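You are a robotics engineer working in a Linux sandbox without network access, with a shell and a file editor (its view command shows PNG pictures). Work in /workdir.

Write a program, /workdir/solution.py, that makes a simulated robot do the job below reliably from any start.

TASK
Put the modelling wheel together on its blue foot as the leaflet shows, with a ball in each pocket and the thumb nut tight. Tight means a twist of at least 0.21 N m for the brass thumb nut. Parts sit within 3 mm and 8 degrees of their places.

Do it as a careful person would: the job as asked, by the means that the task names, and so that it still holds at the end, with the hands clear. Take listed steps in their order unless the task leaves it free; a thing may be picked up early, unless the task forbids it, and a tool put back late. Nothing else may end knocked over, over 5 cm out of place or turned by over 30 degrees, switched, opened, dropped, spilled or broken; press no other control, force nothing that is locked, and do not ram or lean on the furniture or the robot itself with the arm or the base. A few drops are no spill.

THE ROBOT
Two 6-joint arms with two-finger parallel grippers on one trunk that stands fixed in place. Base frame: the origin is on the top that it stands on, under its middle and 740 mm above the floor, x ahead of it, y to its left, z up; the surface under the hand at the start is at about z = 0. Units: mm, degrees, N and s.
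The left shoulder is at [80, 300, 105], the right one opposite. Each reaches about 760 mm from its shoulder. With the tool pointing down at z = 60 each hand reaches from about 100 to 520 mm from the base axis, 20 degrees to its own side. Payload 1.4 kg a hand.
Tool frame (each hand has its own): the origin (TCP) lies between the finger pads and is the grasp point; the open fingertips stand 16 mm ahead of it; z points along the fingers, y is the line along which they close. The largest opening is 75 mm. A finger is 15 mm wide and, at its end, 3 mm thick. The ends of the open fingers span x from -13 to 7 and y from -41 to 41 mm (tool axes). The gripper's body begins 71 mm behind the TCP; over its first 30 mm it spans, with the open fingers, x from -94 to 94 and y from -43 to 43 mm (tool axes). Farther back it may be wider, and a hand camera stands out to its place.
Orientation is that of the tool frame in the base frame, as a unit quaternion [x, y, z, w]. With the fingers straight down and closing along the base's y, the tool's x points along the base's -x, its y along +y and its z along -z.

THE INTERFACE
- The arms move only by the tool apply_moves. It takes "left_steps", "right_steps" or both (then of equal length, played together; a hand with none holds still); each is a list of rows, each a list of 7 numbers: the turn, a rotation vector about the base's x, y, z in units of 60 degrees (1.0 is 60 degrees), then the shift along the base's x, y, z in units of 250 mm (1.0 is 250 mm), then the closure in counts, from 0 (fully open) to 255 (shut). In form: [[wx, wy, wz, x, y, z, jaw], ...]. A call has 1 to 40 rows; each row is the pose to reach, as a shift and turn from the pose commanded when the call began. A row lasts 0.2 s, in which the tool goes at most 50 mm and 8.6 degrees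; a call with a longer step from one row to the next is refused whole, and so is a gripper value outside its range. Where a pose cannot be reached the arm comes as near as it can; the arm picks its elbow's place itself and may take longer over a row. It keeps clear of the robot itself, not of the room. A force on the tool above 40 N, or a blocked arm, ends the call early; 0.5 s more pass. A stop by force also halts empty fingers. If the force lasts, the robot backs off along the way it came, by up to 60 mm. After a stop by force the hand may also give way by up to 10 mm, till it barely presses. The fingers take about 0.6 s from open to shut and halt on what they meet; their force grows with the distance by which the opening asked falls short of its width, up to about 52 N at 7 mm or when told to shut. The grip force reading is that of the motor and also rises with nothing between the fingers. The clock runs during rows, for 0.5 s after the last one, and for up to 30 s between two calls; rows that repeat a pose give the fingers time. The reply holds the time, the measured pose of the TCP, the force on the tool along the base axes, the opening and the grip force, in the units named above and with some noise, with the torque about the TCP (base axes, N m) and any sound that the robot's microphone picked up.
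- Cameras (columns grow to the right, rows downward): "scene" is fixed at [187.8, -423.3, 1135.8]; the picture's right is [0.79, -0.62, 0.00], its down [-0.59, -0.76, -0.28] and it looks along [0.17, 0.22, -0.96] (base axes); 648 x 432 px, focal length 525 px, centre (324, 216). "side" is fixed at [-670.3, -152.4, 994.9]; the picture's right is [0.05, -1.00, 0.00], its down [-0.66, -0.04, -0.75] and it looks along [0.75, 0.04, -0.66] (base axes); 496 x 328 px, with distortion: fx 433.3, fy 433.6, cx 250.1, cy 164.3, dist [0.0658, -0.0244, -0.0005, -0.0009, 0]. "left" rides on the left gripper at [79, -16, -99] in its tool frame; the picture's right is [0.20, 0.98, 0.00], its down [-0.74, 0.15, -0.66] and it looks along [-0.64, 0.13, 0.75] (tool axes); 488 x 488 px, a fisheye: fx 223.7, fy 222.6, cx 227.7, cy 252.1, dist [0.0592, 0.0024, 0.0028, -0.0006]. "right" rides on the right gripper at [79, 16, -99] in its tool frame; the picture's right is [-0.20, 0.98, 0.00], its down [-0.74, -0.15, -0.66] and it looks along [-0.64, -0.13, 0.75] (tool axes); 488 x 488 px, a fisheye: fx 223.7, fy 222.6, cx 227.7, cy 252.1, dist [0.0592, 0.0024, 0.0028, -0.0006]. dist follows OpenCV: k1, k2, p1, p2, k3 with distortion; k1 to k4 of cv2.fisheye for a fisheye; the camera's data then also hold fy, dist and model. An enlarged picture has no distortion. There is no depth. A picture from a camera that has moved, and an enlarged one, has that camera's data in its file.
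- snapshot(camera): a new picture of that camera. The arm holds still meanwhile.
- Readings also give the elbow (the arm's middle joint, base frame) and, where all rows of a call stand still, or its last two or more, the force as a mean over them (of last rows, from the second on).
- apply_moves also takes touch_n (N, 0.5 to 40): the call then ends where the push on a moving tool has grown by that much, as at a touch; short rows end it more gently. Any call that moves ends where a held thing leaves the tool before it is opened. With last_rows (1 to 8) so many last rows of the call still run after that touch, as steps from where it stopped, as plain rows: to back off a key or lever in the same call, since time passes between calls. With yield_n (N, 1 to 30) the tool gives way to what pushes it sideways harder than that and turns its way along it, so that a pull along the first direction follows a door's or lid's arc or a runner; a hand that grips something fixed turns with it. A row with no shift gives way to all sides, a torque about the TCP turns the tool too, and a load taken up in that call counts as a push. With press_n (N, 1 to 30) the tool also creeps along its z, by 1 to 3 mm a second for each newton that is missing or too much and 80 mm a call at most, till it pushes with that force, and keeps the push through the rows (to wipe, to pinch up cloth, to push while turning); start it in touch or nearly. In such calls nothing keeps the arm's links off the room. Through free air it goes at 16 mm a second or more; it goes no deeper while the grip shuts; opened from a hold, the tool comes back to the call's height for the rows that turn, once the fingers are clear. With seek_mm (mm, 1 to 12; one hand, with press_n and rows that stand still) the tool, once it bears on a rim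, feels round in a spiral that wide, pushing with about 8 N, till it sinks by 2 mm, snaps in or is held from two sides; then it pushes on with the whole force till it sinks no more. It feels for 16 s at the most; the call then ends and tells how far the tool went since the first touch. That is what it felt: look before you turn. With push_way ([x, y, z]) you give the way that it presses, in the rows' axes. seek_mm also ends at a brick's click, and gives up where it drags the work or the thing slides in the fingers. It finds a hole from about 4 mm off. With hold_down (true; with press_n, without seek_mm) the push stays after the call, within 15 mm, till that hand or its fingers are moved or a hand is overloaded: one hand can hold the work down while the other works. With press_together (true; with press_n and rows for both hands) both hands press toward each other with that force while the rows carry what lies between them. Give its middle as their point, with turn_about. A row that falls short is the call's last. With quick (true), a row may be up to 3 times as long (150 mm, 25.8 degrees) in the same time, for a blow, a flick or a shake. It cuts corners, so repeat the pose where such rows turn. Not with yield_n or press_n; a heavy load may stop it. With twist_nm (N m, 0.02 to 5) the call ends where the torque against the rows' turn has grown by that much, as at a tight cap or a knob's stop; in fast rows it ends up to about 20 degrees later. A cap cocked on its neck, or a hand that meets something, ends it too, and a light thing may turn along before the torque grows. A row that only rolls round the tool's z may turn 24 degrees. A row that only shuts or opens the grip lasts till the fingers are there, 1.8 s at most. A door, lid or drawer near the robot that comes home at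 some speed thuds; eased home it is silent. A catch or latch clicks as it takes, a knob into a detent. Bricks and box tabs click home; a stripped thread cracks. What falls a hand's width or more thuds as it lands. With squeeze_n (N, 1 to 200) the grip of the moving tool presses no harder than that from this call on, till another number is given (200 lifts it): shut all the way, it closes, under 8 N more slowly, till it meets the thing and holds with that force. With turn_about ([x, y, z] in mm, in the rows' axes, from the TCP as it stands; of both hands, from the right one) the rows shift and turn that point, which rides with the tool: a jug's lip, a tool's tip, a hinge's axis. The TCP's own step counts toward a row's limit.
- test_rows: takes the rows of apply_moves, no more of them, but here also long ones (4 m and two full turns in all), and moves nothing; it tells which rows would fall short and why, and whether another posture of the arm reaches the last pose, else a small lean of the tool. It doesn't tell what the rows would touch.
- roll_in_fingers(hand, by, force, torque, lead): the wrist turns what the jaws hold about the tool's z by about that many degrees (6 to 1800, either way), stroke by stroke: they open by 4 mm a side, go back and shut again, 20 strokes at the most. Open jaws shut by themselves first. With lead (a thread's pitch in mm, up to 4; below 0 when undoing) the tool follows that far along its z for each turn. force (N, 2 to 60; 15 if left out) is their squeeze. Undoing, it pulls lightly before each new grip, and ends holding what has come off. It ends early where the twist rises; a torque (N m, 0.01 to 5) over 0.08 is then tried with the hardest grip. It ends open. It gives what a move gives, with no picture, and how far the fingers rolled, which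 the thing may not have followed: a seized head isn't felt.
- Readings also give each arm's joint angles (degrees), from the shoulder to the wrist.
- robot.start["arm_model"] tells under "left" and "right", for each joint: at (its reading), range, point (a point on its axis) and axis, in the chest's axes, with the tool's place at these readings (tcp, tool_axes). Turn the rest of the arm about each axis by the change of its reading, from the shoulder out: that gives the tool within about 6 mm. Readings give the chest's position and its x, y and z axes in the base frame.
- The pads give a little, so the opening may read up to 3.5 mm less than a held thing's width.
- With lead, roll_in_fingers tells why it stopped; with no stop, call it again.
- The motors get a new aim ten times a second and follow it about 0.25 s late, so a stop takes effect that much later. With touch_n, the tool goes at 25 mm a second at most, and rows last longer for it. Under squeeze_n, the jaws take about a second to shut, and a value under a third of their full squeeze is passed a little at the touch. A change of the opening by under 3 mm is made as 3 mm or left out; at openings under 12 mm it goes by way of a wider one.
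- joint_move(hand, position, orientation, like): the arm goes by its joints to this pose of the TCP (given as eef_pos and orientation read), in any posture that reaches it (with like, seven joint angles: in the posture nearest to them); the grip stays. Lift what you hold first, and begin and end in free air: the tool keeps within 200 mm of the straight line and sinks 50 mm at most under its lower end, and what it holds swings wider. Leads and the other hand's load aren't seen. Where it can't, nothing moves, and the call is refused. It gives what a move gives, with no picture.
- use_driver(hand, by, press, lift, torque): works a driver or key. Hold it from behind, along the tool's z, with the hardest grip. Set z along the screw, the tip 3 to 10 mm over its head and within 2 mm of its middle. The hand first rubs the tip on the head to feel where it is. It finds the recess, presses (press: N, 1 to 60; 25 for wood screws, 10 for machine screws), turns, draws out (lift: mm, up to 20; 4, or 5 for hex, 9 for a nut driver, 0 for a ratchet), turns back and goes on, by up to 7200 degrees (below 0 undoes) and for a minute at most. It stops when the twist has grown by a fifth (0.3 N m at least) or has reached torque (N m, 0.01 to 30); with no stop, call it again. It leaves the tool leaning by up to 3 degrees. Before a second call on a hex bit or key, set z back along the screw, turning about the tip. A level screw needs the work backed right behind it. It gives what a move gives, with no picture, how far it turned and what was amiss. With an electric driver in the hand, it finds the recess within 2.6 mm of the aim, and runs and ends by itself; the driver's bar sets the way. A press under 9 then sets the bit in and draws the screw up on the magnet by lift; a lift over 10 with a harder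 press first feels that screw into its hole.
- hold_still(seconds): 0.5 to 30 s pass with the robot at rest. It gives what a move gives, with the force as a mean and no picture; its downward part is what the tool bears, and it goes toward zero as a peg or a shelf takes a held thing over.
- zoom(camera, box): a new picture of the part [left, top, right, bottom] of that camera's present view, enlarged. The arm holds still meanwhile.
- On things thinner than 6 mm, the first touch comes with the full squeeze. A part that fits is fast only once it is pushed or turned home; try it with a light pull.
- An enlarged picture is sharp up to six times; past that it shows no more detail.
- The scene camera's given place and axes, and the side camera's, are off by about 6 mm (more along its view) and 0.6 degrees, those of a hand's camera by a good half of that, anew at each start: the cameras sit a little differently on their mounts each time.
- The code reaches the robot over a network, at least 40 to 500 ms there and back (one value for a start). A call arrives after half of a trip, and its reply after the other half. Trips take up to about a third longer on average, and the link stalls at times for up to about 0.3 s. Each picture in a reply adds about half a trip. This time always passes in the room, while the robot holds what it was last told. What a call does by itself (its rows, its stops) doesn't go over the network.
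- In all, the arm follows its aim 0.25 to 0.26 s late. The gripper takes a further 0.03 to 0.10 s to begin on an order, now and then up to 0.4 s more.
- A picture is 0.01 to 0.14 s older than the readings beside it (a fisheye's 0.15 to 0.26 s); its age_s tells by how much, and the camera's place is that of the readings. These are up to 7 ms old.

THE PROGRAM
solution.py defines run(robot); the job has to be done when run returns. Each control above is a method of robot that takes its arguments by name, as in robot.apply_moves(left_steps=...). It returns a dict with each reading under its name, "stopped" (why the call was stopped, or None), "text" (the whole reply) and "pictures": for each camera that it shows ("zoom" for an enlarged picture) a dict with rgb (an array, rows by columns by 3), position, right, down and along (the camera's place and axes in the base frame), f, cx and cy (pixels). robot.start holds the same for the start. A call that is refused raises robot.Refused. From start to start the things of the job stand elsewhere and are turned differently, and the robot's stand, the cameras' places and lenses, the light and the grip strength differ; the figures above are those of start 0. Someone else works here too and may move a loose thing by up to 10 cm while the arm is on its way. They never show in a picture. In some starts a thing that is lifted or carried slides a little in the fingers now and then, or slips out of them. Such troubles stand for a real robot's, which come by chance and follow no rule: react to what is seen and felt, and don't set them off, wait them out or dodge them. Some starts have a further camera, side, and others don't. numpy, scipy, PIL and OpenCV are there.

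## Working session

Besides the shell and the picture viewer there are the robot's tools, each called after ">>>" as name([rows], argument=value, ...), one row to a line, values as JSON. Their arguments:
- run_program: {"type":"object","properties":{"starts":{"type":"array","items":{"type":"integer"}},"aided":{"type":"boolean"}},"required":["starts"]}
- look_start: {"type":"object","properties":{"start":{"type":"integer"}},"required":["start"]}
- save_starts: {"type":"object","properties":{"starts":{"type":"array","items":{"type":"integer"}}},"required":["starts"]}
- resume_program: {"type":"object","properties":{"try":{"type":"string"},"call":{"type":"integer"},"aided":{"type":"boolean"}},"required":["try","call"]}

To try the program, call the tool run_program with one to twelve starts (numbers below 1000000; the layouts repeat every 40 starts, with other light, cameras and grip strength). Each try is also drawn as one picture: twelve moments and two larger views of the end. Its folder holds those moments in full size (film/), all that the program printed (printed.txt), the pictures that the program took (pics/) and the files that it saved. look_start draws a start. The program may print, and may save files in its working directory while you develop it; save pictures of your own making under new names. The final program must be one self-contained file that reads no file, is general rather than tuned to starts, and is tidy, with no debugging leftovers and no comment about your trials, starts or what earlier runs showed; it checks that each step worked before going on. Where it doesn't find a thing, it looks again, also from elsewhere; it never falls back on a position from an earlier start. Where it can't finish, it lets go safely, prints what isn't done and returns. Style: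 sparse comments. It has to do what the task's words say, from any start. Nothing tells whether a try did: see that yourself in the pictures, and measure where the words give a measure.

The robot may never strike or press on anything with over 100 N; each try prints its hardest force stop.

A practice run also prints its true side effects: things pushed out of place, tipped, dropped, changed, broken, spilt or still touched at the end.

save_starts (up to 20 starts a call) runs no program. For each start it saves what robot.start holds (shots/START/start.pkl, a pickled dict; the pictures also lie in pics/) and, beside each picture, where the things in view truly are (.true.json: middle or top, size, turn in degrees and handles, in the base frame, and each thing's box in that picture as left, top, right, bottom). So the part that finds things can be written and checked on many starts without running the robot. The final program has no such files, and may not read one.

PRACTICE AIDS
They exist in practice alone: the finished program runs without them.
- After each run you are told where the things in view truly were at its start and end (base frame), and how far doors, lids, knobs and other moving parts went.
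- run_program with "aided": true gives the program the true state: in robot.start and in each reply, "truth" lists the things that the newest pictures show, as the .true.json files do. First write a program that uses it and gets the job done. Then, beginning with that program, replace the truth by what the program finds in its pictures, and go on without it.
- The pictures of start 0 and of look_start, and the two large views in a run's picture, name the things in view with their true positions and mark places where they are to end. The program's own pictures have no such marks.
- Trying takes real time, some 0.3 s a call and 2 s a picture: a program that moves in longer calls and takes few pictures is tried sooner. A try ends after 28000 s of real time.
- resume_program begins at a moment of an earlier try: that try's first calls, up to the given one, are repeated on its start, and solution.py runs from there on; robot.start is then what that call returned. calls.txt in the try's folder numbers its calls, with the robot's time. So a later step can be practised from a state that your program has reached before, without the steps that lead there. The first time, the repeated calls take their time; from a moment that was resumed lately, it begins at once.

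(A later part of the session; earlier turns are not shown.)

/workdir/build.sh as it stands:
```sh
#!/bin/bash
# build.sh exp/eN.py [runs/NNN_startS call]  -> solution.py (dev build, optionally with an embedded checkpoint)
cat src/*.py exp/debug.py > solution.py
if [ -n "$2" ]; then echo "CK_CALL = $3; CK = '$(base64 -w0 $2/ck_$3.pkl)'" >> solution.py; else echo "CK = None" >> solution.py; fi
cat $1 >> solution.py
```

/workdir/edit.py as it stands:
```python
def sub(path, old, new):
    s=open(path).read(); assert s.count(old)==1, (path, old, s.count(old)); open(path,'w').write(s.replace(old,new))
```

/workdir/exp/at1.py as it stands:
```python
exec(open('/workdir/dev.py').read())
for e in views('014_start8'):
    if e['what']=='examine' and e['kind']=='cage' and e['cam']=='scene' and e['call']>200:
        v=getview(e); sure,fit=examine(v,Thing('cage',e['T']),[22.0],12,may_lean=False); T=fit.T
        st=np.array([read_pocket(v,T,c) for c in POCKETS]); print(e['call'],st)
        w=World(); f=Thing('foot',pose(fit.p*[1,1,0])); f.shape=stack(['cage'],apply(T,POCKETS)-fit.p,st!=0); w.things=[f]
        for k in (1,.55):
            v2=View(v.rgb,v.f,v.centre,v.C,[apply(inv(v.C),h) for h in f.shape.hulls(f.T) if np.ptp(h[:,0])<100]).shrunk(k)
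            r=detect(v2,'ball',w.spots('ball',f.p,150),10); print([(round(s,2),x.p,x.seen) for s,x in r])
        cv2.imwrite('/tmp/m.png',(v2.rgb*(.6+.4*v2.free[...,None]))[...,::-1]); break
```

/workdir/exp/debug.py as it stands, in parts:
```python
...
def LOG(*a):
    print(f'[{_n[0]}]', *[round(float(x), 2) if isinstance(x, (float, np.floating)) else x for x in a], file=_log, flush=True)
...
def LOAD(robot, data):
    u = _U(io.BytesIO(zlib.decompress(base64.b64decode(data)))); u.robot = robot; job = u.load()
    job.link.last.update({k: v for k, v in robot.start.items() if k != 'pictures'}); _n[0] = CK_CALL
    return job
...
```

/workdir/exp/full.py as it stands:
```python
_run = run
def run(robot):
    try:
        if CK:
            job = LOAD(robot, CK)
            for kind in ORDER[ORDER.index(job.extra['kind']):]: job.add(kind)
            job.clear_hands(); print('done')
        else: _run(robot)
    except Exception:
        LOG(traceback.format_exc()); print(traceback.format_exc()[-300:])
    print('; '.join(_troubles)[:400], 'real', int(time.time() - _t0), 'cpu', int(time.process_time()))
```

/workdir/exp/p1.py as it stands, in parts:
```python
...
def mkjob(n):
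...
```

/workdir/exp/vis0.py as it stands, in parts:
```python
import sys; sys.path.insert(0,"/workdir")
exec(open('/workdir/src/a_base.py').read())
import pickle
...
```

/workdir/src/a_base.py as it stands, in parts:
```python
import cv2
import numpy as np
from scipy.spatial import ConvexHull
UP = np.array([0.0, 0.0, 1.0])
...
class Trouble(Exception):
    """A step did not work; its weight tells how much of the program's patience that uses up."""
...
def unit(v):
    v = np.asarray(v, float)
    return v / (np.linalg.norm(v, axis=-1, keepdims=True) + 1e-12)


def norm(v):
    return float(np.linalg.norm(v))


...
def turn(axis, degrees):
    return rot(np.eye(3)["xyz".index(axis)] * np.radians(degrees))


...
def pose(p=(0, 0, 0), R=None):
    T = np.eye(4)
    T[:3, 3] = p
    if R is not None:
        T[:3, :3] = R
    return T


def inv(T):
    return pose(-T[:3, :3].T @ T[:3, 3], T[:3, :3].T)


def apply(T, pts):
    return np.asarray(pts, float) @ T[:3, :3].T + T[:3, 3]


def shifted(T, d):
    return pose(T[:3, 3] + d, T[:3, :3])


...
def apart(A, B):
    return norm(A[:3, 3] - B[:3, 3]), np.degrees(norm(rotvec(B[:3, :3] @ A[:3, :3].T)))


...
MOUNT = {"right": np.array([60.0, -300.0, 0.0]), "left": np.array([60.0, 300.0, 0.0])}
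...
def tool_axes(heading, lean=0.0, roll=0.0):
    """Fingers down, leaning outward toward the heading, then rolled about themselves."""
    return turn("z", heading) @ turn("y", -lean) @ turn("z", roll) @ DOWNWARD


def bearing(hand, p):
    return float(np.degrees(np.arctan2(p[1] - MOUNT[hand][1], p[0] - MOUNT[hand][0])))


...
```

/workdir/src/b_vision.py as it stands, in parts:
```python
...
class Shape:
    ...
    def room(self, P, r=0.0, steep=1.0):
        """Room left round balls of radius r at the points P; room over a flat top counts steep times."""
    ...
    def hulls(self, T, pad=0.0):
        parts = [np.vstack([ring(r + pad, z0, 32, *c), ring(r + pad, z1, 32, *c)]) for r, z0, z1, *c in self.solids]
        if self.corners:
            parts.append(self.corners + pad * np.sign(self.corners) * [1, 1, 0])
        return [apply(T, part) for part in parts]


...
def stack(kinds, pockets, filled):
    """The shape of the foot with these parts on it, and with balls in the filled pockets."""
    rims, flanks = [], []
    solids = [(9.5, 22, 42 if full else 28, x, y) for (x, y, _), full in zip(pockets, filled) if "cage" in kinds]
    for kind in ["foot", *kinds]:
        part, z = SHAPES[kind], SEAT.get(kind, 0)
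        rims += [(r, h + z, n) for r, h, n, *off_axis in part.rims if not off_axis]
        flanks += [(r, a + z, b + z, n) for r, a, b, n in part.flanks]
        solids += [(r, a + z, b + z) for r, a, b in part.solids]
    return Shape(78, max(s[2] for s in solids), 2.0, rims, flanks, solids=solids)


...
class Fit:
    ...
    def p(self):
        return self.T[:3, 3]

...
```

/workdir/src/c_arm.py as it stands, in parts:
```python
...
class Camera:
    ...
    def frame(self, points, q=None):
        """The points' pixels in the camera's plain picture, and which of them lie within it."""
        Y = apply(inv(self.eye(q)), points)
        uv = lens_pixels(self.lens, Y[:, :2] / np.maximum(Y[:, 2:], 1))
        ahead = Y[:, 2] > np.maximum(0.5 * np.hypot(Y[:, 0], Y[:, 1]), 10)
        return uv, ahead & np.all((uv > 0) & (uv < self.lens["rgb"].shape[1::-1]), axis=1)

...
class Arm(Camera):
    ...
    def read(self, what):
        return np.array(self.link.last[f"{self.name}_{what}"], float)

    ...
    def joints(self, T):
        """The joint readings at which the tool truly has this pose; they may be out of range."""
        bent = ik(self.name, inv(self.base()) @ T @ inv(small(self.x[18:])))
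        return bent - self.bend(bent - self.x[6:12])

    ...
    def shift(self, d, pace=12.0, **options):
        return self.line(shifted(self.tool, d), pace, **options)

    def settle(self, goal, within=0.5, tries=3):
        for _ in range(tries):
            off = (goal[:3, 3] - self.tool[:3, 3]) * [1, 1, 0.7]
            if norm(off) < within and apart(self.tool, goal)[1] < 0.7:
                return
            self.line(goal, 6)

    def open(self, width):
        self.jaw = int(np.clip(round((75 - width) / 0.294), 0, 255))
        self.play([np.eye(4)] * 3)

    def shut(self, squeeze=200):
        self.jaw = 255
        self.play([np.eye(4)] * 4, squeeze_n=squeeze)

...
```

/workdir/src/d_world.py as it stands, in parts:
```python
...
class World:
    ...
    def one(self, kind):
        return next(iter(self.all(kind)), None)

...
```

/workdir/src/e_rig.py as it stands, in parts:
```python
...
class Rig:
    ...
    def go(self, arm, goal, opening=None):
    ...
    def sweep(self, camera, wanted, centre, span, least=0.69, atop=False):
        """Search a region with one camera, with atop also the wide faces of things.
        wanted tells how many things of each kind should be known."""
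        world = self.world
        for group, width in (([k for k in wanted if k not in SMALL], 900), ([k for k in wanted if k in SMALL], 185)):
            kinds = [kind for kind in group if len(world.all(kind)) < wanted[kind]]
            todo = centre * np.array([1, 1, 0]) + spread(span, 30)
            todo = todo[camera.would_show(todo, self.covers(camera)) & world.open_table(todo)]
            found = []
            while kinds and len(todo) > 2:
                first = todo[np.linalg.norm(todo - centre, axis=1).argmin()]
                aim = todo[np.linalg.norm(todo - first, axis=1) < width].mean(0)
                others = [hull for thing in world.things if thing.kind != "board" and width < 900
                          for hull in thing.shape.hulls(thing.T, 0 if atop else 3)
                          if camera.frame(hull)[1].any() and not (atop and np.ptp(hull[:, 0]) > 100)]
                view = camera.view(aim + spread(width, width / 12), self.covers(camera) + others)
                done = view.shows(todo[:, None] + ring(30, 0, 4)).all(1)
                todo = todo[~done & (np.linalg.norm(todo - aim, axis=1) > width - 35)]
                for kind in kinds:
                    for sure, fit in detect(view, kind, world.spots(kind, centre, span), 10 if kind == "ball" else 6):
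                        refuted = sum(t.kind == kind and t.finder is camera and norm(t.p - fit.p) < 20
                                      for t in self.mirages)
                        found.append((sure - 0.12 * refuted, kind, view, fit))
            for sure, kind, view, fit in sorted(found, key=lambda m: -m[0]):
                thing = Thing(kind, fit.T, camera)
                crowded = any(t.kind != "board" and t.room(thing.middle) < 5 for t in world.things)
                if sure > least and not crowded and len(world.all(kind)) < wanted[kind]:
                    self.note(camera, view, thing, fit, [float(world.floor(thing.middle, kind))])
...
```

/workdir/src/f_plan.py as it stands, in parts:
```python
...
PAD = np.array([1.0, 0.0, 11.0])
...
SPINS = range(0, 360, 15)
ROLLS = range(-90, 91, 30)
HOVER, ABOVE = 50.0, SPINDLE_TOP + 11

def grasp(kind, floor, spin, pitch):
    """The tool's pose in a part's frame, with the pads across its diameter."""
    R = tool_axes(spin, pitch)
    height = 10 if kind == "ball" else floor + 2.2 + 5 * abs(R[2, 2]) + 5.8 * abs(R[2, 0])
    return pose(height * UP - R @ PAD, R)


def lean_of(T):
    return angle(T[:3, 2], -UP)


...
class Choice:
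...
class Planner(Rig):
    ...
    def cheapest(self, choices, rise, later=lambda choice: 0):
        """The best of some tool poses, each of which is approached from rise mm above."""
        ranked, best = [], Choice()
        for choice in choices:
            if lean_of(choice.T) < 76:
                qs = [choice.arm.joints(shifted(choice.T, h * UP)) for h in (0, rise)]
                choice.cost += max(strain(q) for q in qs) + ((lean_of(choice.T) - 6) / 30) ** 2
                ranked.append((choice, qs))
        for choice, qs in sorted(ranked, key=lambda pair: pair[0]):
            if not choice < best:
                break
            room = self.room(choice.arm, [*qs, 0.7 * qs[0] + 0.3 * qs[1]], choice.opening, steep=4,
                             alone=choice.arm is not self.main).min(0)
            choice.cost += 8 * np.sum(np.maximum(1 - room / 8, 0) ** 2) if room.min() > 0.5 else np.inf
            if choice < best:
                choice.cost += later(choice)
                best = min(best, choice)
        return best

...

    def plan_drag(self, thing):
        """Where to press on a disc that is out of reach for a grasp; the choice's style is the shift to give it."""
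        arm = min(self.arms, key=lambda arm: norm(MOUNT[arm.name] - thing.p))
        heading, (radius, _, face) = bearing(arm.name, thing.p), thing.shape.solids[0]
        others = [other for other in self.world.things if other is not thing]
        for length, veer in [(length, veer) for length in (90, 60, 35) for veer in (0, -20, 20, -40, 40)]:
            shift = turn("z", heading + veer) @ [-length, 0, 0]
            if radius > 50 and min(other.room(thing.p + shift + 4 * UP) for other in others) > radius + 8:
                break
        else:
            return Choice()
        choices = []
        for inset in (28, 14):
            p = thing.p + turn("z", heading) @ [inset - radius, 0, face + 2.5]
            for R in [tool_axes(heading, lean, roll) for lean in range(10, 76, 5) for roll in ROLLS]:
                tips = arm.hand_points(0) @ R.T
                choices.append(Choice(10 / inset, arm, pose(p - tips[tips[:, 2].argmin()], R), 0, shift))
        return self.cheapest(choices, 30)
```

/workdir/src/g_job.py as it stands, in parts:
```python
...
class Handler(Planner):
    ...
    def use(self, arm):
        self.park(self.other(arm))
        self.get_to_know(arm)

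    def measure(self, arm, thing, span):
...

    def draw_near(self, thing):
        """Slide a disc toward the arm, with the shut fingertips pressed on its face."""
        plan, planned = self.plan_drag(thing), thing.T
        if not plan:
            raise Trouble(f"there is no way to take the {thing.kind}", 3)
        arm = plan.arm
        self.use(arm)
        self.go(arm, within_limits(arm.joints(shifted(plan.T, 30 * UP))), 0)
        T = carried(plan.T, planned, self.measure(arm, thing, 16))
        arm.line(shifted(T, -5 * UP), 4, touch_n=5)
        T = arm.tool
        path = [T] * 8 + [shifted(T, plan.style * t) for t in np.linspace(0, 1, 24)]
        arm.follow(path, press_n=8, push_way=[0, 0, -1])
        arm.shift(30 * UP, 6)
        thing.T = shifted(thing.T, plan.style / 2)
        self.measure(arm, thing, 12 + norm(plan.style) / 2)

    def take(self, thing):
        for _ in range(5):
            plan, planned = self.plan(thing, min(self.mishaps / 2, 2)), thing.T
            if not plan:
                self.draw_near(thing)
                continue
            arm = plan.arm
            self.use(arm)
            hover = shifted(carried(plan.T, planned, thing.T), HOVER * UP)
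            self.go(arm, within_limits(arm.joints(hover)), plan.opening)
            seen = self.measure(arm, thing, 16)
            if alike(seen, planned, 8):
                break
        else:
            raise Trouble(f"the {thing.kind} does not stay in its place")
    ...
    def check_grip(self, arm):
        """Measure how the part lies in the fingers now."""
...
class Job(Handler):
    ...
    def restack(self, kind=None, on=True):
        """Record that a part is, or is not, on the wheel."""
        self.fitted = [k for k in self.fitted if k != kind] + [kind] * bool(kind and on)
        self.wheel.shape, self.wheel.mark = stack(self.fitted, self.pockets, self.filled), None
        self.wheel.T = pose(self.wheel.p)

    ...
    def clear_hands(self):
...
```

>>> resume_program(try="015_start17", call=45, aided=true)

```text
start 17: the program ran to its end; ended at 150 s after 35 calls; force stops 0; side effects: none; picture: runs/016_start17/film.png
truly, at the start (base frame, mm): brass ball cage middle [344.0, 163.0, 22.0], turned -125.0 degrees; steel ball middle [217.0, 186.0, 10.0], turned 172.0 degrees; steel ball middle [320.0, 33.0, 24.0], turned 57.0 degrees; steel ball middle [463.0, -112.0, 10.0], turned -167.0 degrees; steel ball middle [550.0, -89.0, 10.0], turned -3.0 degrees; steel ball middle [300.0, -114.0, 10.0], turned 61.0 degrees; steel ball middle [411.0, -122.0, 10.0], turned -49.0 degrees; aluminium turning plate middle [503.0, -402.0, 12.0], turned 54.0 degrees; steel collar middle [253.0, 91.0, 19.0], turned 65.0 degrees; round plywood top middle [824.0, -384.0, 48.0], turned -166.0 degrees; brass thumb nut middle [200.0, -150.0, 6.0], turned 152.0 degrees; iron wheel foot middle [396.0, -212.0, 44.0], turned -45.0 degrees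; bearing board middle [285.0, 44.0, 13.0], turned -46.0 degrees; leaflet middle [715.0, 13.0, 133.0], turned -44.0 degrees
truly, at the end (base frame, mm): brass ball cage middle [344.0, 163.0, 22.0], turned -125.0 degrees; steel ball middle [217.0, 186.0, 10.0], turned 172.0 degrees; steel ball middle [320.0, 33.0, 24.0], turned 57.0 degrees; steel ball middle [463.0, -112.0, 10.0], turned -167.0 degrees; steel ball middle [550.0, -89.0, 10.0], turned -3.0 degrees; steel ball middle [300.0, -114.0, 10.0], turned 61.0 degrees; steel ball middle [411.0, -122.0, 10.0], turned -49.0 degrees; aluminium turning plate middle [496.0, -400.0, 12.0], turned 54.0 degrees; steel collar middle [253.0, 91.0, 19.0], turned 65.0 degrees; round plywood top middle [825.0, -384.0, 48.0], turned -166.0 degrees; brass thumb nut middle [200.0, -150.0, 6.0], turned 152.0 degrees; iron wheel foot middle [396.0, -212.0, 44.0], turned -45.0 degrees
[]
```

```bash
cd /workdir && grep -v note runs/016_start17/log.txt | cut -c1-200
```

```text
[46]    . r 22 [ 514.8 -227.4 -110.5] 0  p [ 738.2 -368.8   58.9] F [-2.2 -0.4  0.1] tz -0.01 w 75.1 g 0.1 t 78.7 
[47]    . r 2 [0. 0. 0.] 255  p [ 738.4 -368.3   54.8] F [2.  0.3 0.5] tz 0.02 w 0.0 g 46.4 t 80.3 
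[49]    . r 9 [  2.9  -1.5 -29.9] 255 {'touch_n': 5} p [ 741.6 -369.6   30.5] F [0.9 0.5 0.7] tz -0.01 w 0.0 g 45.8 t 83.5 
[50]    . r 26 [0. 0. 0.] 255 {'press_n': 10, 'push_way': [0, 0, -1]} p [ 764.2 -372.6   19. ] F [-3.3  1.1  8.9] tz 0.02 w 0.0 g 45.8 t 89.5 
[51]    . r 7 [-11.9   1.2  -0.3] 255 {'press_n': 10, 'push_way': [0, 0, -1]} p [ 758.2 -371.9   17.9] F [ 3.7 -0.6  7.9] tz 0.0 w 0.0 g 45.8 t 91.7 
[52] tip [-50.2  10.5  13.4] [ 823.1 -373.1   -7.3]
[53]    . r 7 [-11.9   1.2  -0.3] 255 {'press_n': 10, 'push_way': [0, 0, -1]} p [ 749.7 -370.6   16.7] F [ 3.2 -0.2 10.2] tz -0.03 w 0.0 g 46.1 t 94.4 
[54] WEAK top 0.36 0.36 0.79
[54] tip [-58.5  11.8  12.6] [ 823.1 -373.1   -7.3]
[55]    . r 7 [-11.9   1.2  -0.3] 255 {'press_n': 10, 'push_way': [0, 0, -1]} p [ 739.7 -369.3   16. ] F [ 3.6  0.2 10. ] tz 0.01 w 0.0 g 46.0 t 97.4 
[56] WEAK top 0.38 0.38 0.8
[56] tip [-68.4  13.1  12.4] [ 823.1 -373.1   -7.3]
[57]    . r 7 [-12.    1.2  -0.3] 255 {'press_n': 10, 'push_way': [0, 0, -1]} p [ 729.  -368.3   15.7] F [ 3.1  0.  10.1] tz -0.02 w 0.0 g 45.5 t 100.4 
[58] WEAK top 0.42 0.42 0.81
[58] tip [-79.   14.1  12.4] [ 823.1 -373.1   -7.3]
[59]    . r 7 [-12.    1.2  -0.3] 255 {'press_n': 10, 'push_way': [0, 0, -1]} p [ 714.1 -367.9    5.2] F [ 6.5 -0.6  7.7] tz -0.05 w 0.0 g 45.8 t 103.4 
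[60] WEAK top 0.43 0.43 0.88
[60] tip [-94.2  14.4   1.9] [ 823.1 -373.1   -7.3]
[61]    . r 8 [-0.  -0.1 40.2] 255  p [ 694.8 -365.8   11.7] F [ 1.5 -0.5  1.3] tz -0.03 w 0.0 g 46.6 t 106.6 
[62]    . r 8 [-0.1 -0.1 40.2] 255  p [ 683.3 -364.8   36.4] F [ 0.  -0.1 -1.4] tz 0.02 w 0.0 g 46.1 t 109.0 
[63]    . r 9 [67.3 -8.1 17.1] 255  p [ 751.6 -372.9   58.8] F [-1.4 -0.7  0.8] tz 0.04 w 0.0 g 46.2 t 111.6 
[65]    . r 10 [  2.5  -1.7 -35.3] 255 {'touch_n': 5} p [ 754.4 -373.8   25.5] F [-1.1 -0.5  0.1] tz -0.02 w 0.0 g 45.9 t 115.0 
[66]    . r 26 [0. 0. 0.] 255 {'press_n': 16, 'push_way': [0, 0, -1]} p [ 777.  -380.5   15.8] F [ 0.9  4.1 15.4] tz -0.78 w 0.0 g 46.2 t 121.0 
[67]    . r 7 [-11.9   1.2  -0.3] 255 {'press_n': 16, 'push_way': [0, 0, -1]} p [ 771.1 -371.8   15.2] F [ 6.5  4.2 15.3] tz -0.28 w 0.0 g 46.4 t 123.2 
[68] WEAK top 0.0 0.38 0.74
[68] tip [-39.7  12.7   6.3] [ 827.  -375.3   -0. ]
[69]    . r 7 [-11.9   1.2  -0.3] 255 {'press_n': 16, 'push_way': [0, 0, -1]} p [ 763.2 -366.1   14.9] F [10.1  3.2 15.5] tz 0.13 w 0.0 g 45.9 t 126.2 
[70] WEAK top 0.0 0.39 0.78
[70] tip [-47.5  18.9   6.4] [ 827.  -375.3   -0. ]
[71]    . r 7 [-12.    1.2  -0.3] 255 {'press_n': 16, 'push_way': [0, 0, -1]} p [ 753.4 -364.5   13.9] F [10.   2.9 17. ] tz 0.22 w 0.0 g 46.2 t 129.1 
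[72] WEAK top 0.0 0.39 0.8
[72] tip [-57.2  20.5   5.8] [ 827.  -375.3   -0. ]
[73]    . r 7 [-12.    1.2  -0.3] 255 {'press_n': 16, 'push_way': [0, 0, -1]} p [ 743.6 -362.6   14.4] F [ 9.7  3.3 16.7] tz 0.28 w 0.0 g 45.6 t 132.1 
[74] WEAK top 0.28 0.28 0.81
[74] tip [-66.9  22.5   6.7] [ 827.  -375.3   -0. ]
[75]    . r 7 [-12.    1.2  -0.2] 255 {'press_n': 16, 'push_way': [0, 0, -1]} p [ 731.8 -361.6   14.3] F [10.4  2.6 16.2] tz 0.33 w 0.0 g 46.1 t 135.0 
[76] WEAK top 0.0 0.34 0.82
[76] tip [-78.7  23.4   6.9] [ 827.  -375.3   -0. ]
[77]    . r 8 [ 0.  -0.1 40.2] 255  p [ 711.4 -365.5   10.5] F [3.5 0.2 4.8] tz 0.24 w 0.0 g 46.2 t 138.1 
[78]    . r 8 [-0.  -0.1 40.2] 255  p [ 693.4 -366.7   23. ] F [ 0.7  0.9 -0.6] tz 0.02 w 0.0 g 46.4 t 140.5 
[79]    . r 13 [-0.1 -0.1 91.3] 255  p [ 693.6 -366.2  114.6] F [0.5 0.3 0.6] tz 0.03 w 0.0 g 45.9 t 143.9 
[80]    . r 26 [-598.9 -130.8   43.4] 255  p [  95.3 -501.6  159.8] F [ 0.2  0.1 -0.8] tz -0.03 w 0.0 g 45.8 t 150.1 
```

```bash
cd /workdir
cat > ed1.py <<'E'
from edit import sub
s=open('src/f_plan.py').read(); s=s[:s.index('    def plan_drag')].replace('ROLLS = range(-90, 91, 30)\n','').replace('lean_of(choice.T) < 76','lean_of(choice.T) < 91')
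s+='''    def plan_pinch(self, top):
        """A nearly level pinch on the top's knob; a slight roll keeps the hand's camera off the table."""
        arm = min(self.arms, key=lambda arm: norm(MOUNT[arm.name] - top.p))
        choices = []
        for lean, roll, short in itertools.product(range(66, 91, 3), range(-30, 31, 10), (0, 3, 6)):
            R = tool_axes(bearing(arm.name, top.p), lean, roll)
            T = pose(top.p + 78 * UP - R @ (PAD + short * UP), R)
            choices.append(Choice(abs(roll) / 20 + short / 2, arm, T, 50))
        return self.cheapest(choices, 8)
'''
open('src/f_plan.py','w').write(s)
sub('src/a_base.py','import cv2\n','import itertools\n\nimport cv2\n')
s=open('src/g_job.py').read(); a=s.index('    def draw_near'); b=s.index('    def take(')
s=s[:a]+'''    def draw_near(self, top):
        """Slide the top closer by its knob when it stands too far off to be lifted."""
        plan, planned = self.plan_pinch(top), top.T
        if not plan:
            raise Trouble("the top is out of reach", 4)
        arm, inward = plan.arm, unit(MOUNT[plan.arm.name] - top.p)
        self.use(arm)
        self.go(arm, arm.joints(shifted(plan.T, 45 * (UP + inward))), plan.opening)
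        T = shifted(plan.T, (self.measure(arm, top, 16) - planned)[:3, 3] + 8 * UP)
        if apart(T, plan.T)[0] < 16:
            arm.settle(shifted(T, 15 * inward + 10 * UP), 3)
            arm.settle(T, 1.5)
            arm.shut(12)
            arm.shift(80 * inward, 6)
            arm.open(plan.opening)
            arm.shift(40 * UP + 20 * inward)
            top.T = shifted(top.T, 40 * inward)
            self.measure(arm, top, 55)

'''+s[b:]
s=s.replace('''            if not plan:
                self.draw_near(thing)
                continue
''','''            if not plan and thing.kind == "top":
                self.draw_near(thing)
                continue
            if not plan:
                raise Trouble(f"there is no way to take the {thing.kind}", 2)
''')
open('src/g_job.py','w').write(s)
E
python3 ed1.py
cat > exp/p2.py <<'E'
exec(open('/workdir/exp/p1.py').read().split("if __name__")[0])
job=mkjob(17); w=job.world
w.things=[t for t in w.things if t.kind in('foot','board','leaflet','top')]; job.fitted=['cage','plate','collar','nut']; job.restack()
top=w.one('top'); arm=job.main; h=bearing('right',top.p)
for d in (700,720,735,745,755,765,775,782,790):
    top.T=pose(MOUNT['right']+turn('z',h)@[d,0,0]); c=job.plan(top); p=job.plan_pinch(top)
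    print(d, c and (round(c.cost,1),c.style), '|', p and (round(p.cost,1),round(lean_of(p.T)),np.degrees(arm.joints(p.T)).round(), round(norm((apply(p.T,PAD)-top.p)[:2]))))
E
python3 exp/p2.py | cut -c1-150
cat > exp/e8.py <<'E'
def run(robot):
    CAP[0]=400
    try:
        job=LOAD(robot,CK); top=job.world.one('top'); arm=job.main
        job.take(top); job.check_grip(arm)
        job.clear_hands()
    except Exception:
        LOG(traceback.format_exc()); print(traceback.format_exc()[-300:])
    print(_troubles)
E
./build.sh exp/e8.py runs/015_start17 45
```

```text
700 (np.float64(12.0), (58, 66)) | (np.float64(4.0), 66, array([ -6.,  57., -36., -87.,   0.,  -0.]), 0)
720 (np.float64(14.1), (58, 72)) | (np.float64(4.0), 66, array([ -6.,  65., -52., -80.,   0.,  -0.]), 0)
735 (np.float64(14.2), (58, 72)) | (np.float64(4.5), 69, array([ -6.,  69., -57., -81.,   0.,  -0.]), 0)
745 <__main__.Choice object at 0x7f2736dc81a0> | (np.float64(5.0), 72, array([ -6.,  71., -59., -85.,   0.,  -0.]), 0)
755 <__main__.Choice object at 0x7f2738f241a0> | (np.float64(5.8), 78, array([ -6.,  70., -53., -97.,   0.,  -0.]), 0)
765 <__main__.Choice object at 0x7f2738f2c1a0> | (np.float64(7.3), 81, array([  -8.,   74.,  -56., -100.,   -1.,   20.]), 0)
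775 <__main__.Choice object at 0x7f2738f341a0> | (np.float64(9.4), 87, array([  -8.,   78.,  -57., -109.,   -2.,   30.]), 0)
782 <__main__.Choice object at 0x7f2738f281a0> | (np.float64(11.4), 87, array([  -8.,   81.,  -63., -106.,   -2.,   30.]), 3)
790 <__main__.Choice object at 0x7f2738f101a0> | <__main__.Choice object at 0x7f2738f272a0>
```

```bash
cd /workdir && cat > ed1.py <<'E'
from edit import sub
sub('src/g_job.py','''            plan, planned = self.plan(thing, min(self.mishaps / 2, 2)), thing.T
            if not plan and thing.kind == "top":
                self.draw_near(thing)
                continue
''','''            if thing.kind == "top" and min(norm(mount - thing.p) for mount in MOUNT.values()) > 670:
                self.draw_near(thing)
                continue
            plan, planned = self.plan(thing, min(self.mishaps / 2, 2)), thing.T
''')
sub('src/g_job.py','''            arm.shift(80 * inward, 6)
            arm.open(plan.opening)
            arm.shift(40 * UP + 20 * inward)
            top.T = shifted(top.T, 40 * inward)
            self.measure(arm, top, 55)
''','''            pull = MOUNT[arm.name] - 610 * inward - top.p
            arm.shift(pull, 8)
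            arm.open(plan.opening)
            top.T, top.mark = shifted(top.T, pull), None
            arm.shift(60 * UP + 20 * inward)
            self.measure(arm, top, 25)
''')
sub('src/g_job.py','when it stands too far off to be lifted.','when it stands too far off for a good grasp.')
E
python3 ed1.py; ./build.sh exp/e8.py runs/015_start17 45
```

```text
(no output)
```

>>> resume_program(try="015_start17", call=45, aided=true)

```text
start 17: the program ran to its end; ended at 93 s after 8 calls; force stops 0; side effects: none; picture: runs/017_start17/film.png
truly, at the start (base frame, mm): brass ball cage middle [344.0, 163.0, 22.0], turned -125.0 degrees; steel ball middle [217.0, 186.0, 10.0], turned 172.0 degrees; steel ball middle [320.0, 33.0, 24.0], turned 57.0 degrees; steel ball middle [463.0, -112.0, 10.0], turned -167.0 degrees; steel ball middle [550.0, -89.0, 10.0], turned -3.0 degrees; steel ball middle [300.0, -114.0, 10.0], turned 61.0 degrees; steel ball middle [411.0, -122.0, 10.0], turned -49.0 degrees; aluminium turning plate middle [503.0, -402.0, 12.0], turned 54.0 degrees; steel collar middle [253.0, 91.0, 19.0], turned 65.0 degrees; round plywood top middle [824.0, -384.0, 48.0], turned -166.0 degrees; brass thumb nut middle [200.0, -150.0, 6.0], turned 152.0 degrees; iron wheel foot middle [396.0, -212.0, 44.0], turned -45.0 degrees; bearing board middle [285.0, 44.0, 13.0], turned -46.0 degrees; leaflet middle [715.0, 13.0, 133.0], turned -44.0 degrees
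truly, at the end (base frame, mm): brass ball cage middle [344.0, 163.0, 22.0], turned -125.0 degrees; steel ball middle [217.0, 186.0, 10.0], turned 172.0 degrees; steel ball middle [320.0, 33.0, 24.0], turned 57.0 degrees; steel ball middle [463.0, -112.0, 10.0], turned -167.0 degrees; steel ball middle [550.0, -89.0, 10.0], turned -3.0 degrees; steel ball middle [300.0, -114.0, 10.0], turned 61.0 degrees; steel ball middle [411.0, -122.0, 10.0], turned -49.0 degrees; aluminium turning plate middle [503.0, -402.0, 12.0], turned 54.0 degrees; steel collar middle [253.0, 91.0, 19.0], turned 65.0 degrees; round plywood top middle [753.0, -373.0, 48.0], turned -138.0 degrees; brass thumb nut middle [200.0, -150.0, 6.0], turned 152.0 degrees; iron wheel foot middle [396.0, -212.0, 44.0], turned -45.0 degrees; leaflet middle [715.0, 13.0, 133.0], turned -44.0 degrees
for T in poses], **options)
           ~~~~~~~~~^^^^^^^^^^^^^^^^^^^^^^^^^^^^^^^^^^^^^^^^^^^^^^^^^^^^^^^^^^^
  File "solution.py", line 662, in play
    raise Trouble(stopped)
<run_path>.Trouble: stopped in row 13 (right hand): the held thing left the tool; the commanded pose is now the measured one

['53:the held thing left the tool; the ']
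```

```bash
cd /workdir && cat runs/017_start17/log.txt | cut -c1-180 | head -40
```

```text
[46]    . r 23 [ 543.6 -237.   -40.6] 0  p [ 767.7 -378.7  127.2] F [-2.2 -0.2  0.2] tz -0.01 w 75.1 g 0.1 t 79.0 
[47]    . r 2 [0. 0. 0.] 85  p [ 767.8 -378.5  127.3] F [-0.8  0.   0.6] tz 0.02 w 50.0 g 0.1 t 80.4 
[48] note right top q 0.96 seen 0.95 shift [ 1.1  1.4 -1.3] tilt 0.1 mark [ 826.1 -373.    -0. ] local [ 0.1  0.2 -0.1] 0.06
[49]    . r 8 [ 31.1  -2.7 -26.3] 85  p [ 799.2 -381.2  106.2] F [-3.8  0.2  0.2] tz -0.02 w 50.0 g 0.0 t 83.4 
[50]    . r 2 [-0.3 -0.  -5.2] 85  p [ 799.7 -381.1  100.3] F [-3.2  0.5  0. ] tz -0.03 w 50.0 g 0.0 t 84.6 
[51]    . r 4 [13.9 -1.6 -9.1] 85  p [ 813.7 -382.4   91.5] F [0.5 0.3 0.9] tz 0.03 w 50.0 g 0.1 t 86.2 
[52]    . r 3 [0. 0. 0.] 255 {'squeeze_n': 12} p [ 813.4 -382.5   88.1] F [-0.6  0.   0.5] tz -0.01 w 28.4 g 13.8 t 89.2 
[53]    . r 21 [-158.3   15.    -2.4] 255  p [ 712.9 -371.8   83.2] F [ 1.7 -0.6 -1.1] tz 0.02 w 17.3 g 0.1 t 92.5 ['stopped in row 13 (right hand): the held thing left the tool; t
[53] TROUBLE stopped in row 13 (right hand): the held thing left the tool; the commanded pose is now the measured one
[53] Traceback (most recent call last):
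  File "solution.py", line 1970, in run
    job.take(top); job.check_grip(arm)
    ~~~~~~~~^^^^^
  File "solution.py", line 1499, in take
    self.draw_near(thing)
    ~~~~~~~~~~~~~~^^^^^^^
  File "solution.py", line 1490, in draw_near
    arm.shift(pull, 8)
    ~~~~~~~~~^^^^^^^^^
  File "solution.py", line 679, in shift
    return self.line(shifted(self.tool, d), pace, **options)
           ~~~~~~~~~^^^^^^^^^^^^^^^^^^^^^^^^^^^^^^^^^^^^^^^^
  File "solution.py", line 676, in line
    return self.follow([between(T, goal, (k + 1) / n) for k in range(n)], **options)
           ~~~~~~~~~~~^^^^^^^^^^^^^^^^^^^^^^^^^^^^^^^^^^^^^^^^^^^^^^^^^^^^^^^^^^^^^^
  File "solution.py", line 670, in follow
    return self.play([fk(self.name, self.joints(T)) for T in poses], **options)
           ~~~~~~~~~^^^^^^^^^^^^^^^^^^^^^^^^^^^^^^^^^^^^^^^^^^^^^^^^^^^^^^^^^^^
  File "solution.py", line 662, in play
    raise Trouble(stopped)
<run_path>.Trouble: stopped in row 13 (right hand): the held thing left the tool; the commanded pose is now the measured one
```

```bash
cd /workdir && cat > ed1.py <<'E'
from edit import sub
sub('src/g_job.py','''            arm.shut(12)
            pull = MOUNT[arm.name] - 610 * inward - top.p
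            arm.shift(pull, 8)
            arm.open(plan.opening)
            top.T, top.mark = shifted(top.T, pull), None
''','''            arm.shut(20)
            arm.shift(70 * inward, 6)
            arm.open(plan.opening)
            top.T, top.mark = shifted(top.T, 60 * inward), None
''')
sub('src/g_job.py','''    def take(self, thing):
        for _ in range(5):''','''    def take(self, thing):
        for _ in range(6):''')
sub('src/b_vision.py','''    solids = [(9.5, 22, 42 if full else 28, x, y) for (x, y, _), full in zip(pockets, filled) if "cage" in kinds]
''','''    solids = [((9.5, 22, 42) if full else (1, 22, 35)) + (x, y)
              for (x, y, _), full in zip(pockets, filled) if "cage" in kinds]
''')
sub('src/b_vision.py','''with these parts on it, and with balls in the filled pockets."""''','''with these parts on it: a ball in each filled pocket, a thin pin for each empty one."""''')
sub('src/e_rig.py','''                others = [hull for thing in world.things if thing.kind != "board" and width < 900
                          for hull in thing.shape.hulls(thing.T, 0 if atop else 3)
                          if camera.frame(hull)[1].any() and not (atop and np.ptp(hull[:, 0]) > 100)]''','''                others = [hull for thing in world.things if thing.kind != "board" and width < 900 and not atop
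                          for hull in thing.shape.hulls(thing.T, 3) if camera.frame(hull)[1].any()]''')
sub('src/e_rig.py','with atop also the wide faces of things.','with atop also on top of the known things.')
sub('src/e_rig.py','10 if kind == "ball" else 6','12 if kind == "ball" else 6')
sub('exp/at1.py',"[apply(inv(v.C),h) for h in f.shape.hulls(f.T) if np.ptp(h[:,0])<100]","[]")
sub('exp/at1.py',"x.p,x.seen)","x.p,round(float(f.room(x.p+10*UP))))")
E
python3 ed1.py; python3 exp/at1.py 2>&1 | cut -c1-600; ./build.sh exp/full.py
```

```text
[ WARN:0@1.256] global loadsave.cpp:1063 imwrite_ Unsupported depth image for selected encoder is fallbacked to CV_8U.
389 [1 1 1 0 1 1]
[(np.float64(1.0), array([ 193.78, -236.26,   28.89]), 4), (np.float64(1.0), array([ 279.42, -217.39,   28.99]), -3), (np.float64(1.0), array([ 249.85, -185.41,   29.07]), -3), (np.float64(1.0), array([ 207.57, -195.16,   29.  ]), -3), (np.float64(1.0), array([ 265.79, -259.21,   29.05]), -3), (np.float64(1.0), array([ 223.08, -268.34,   28.97]), -3), (np.float64(0.97), array([ 262.47, -222.23,   29.01]), 9)]
[(np.float64(1.0), array([ 193.76, -236.16,   28.94]), 4), (np.float64(1.0), array([ 250.17, -185.49,   29.03]), -3), (np.float64(1.0), array([ 262.26, -219.75,   29.  ]), 9), (np.float64(1.0), array([ 207.47, -195.01,   29.03]), -3), (np.float64(1.0), array([ 266.19, -259.28,   28.98]), -3), (np.float64(1.0), array([ 223.29, -268.32,   28.95]), -3), (np.float64(0.97), array([ 279.53, -217.45,   28.98]), -3)]
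```

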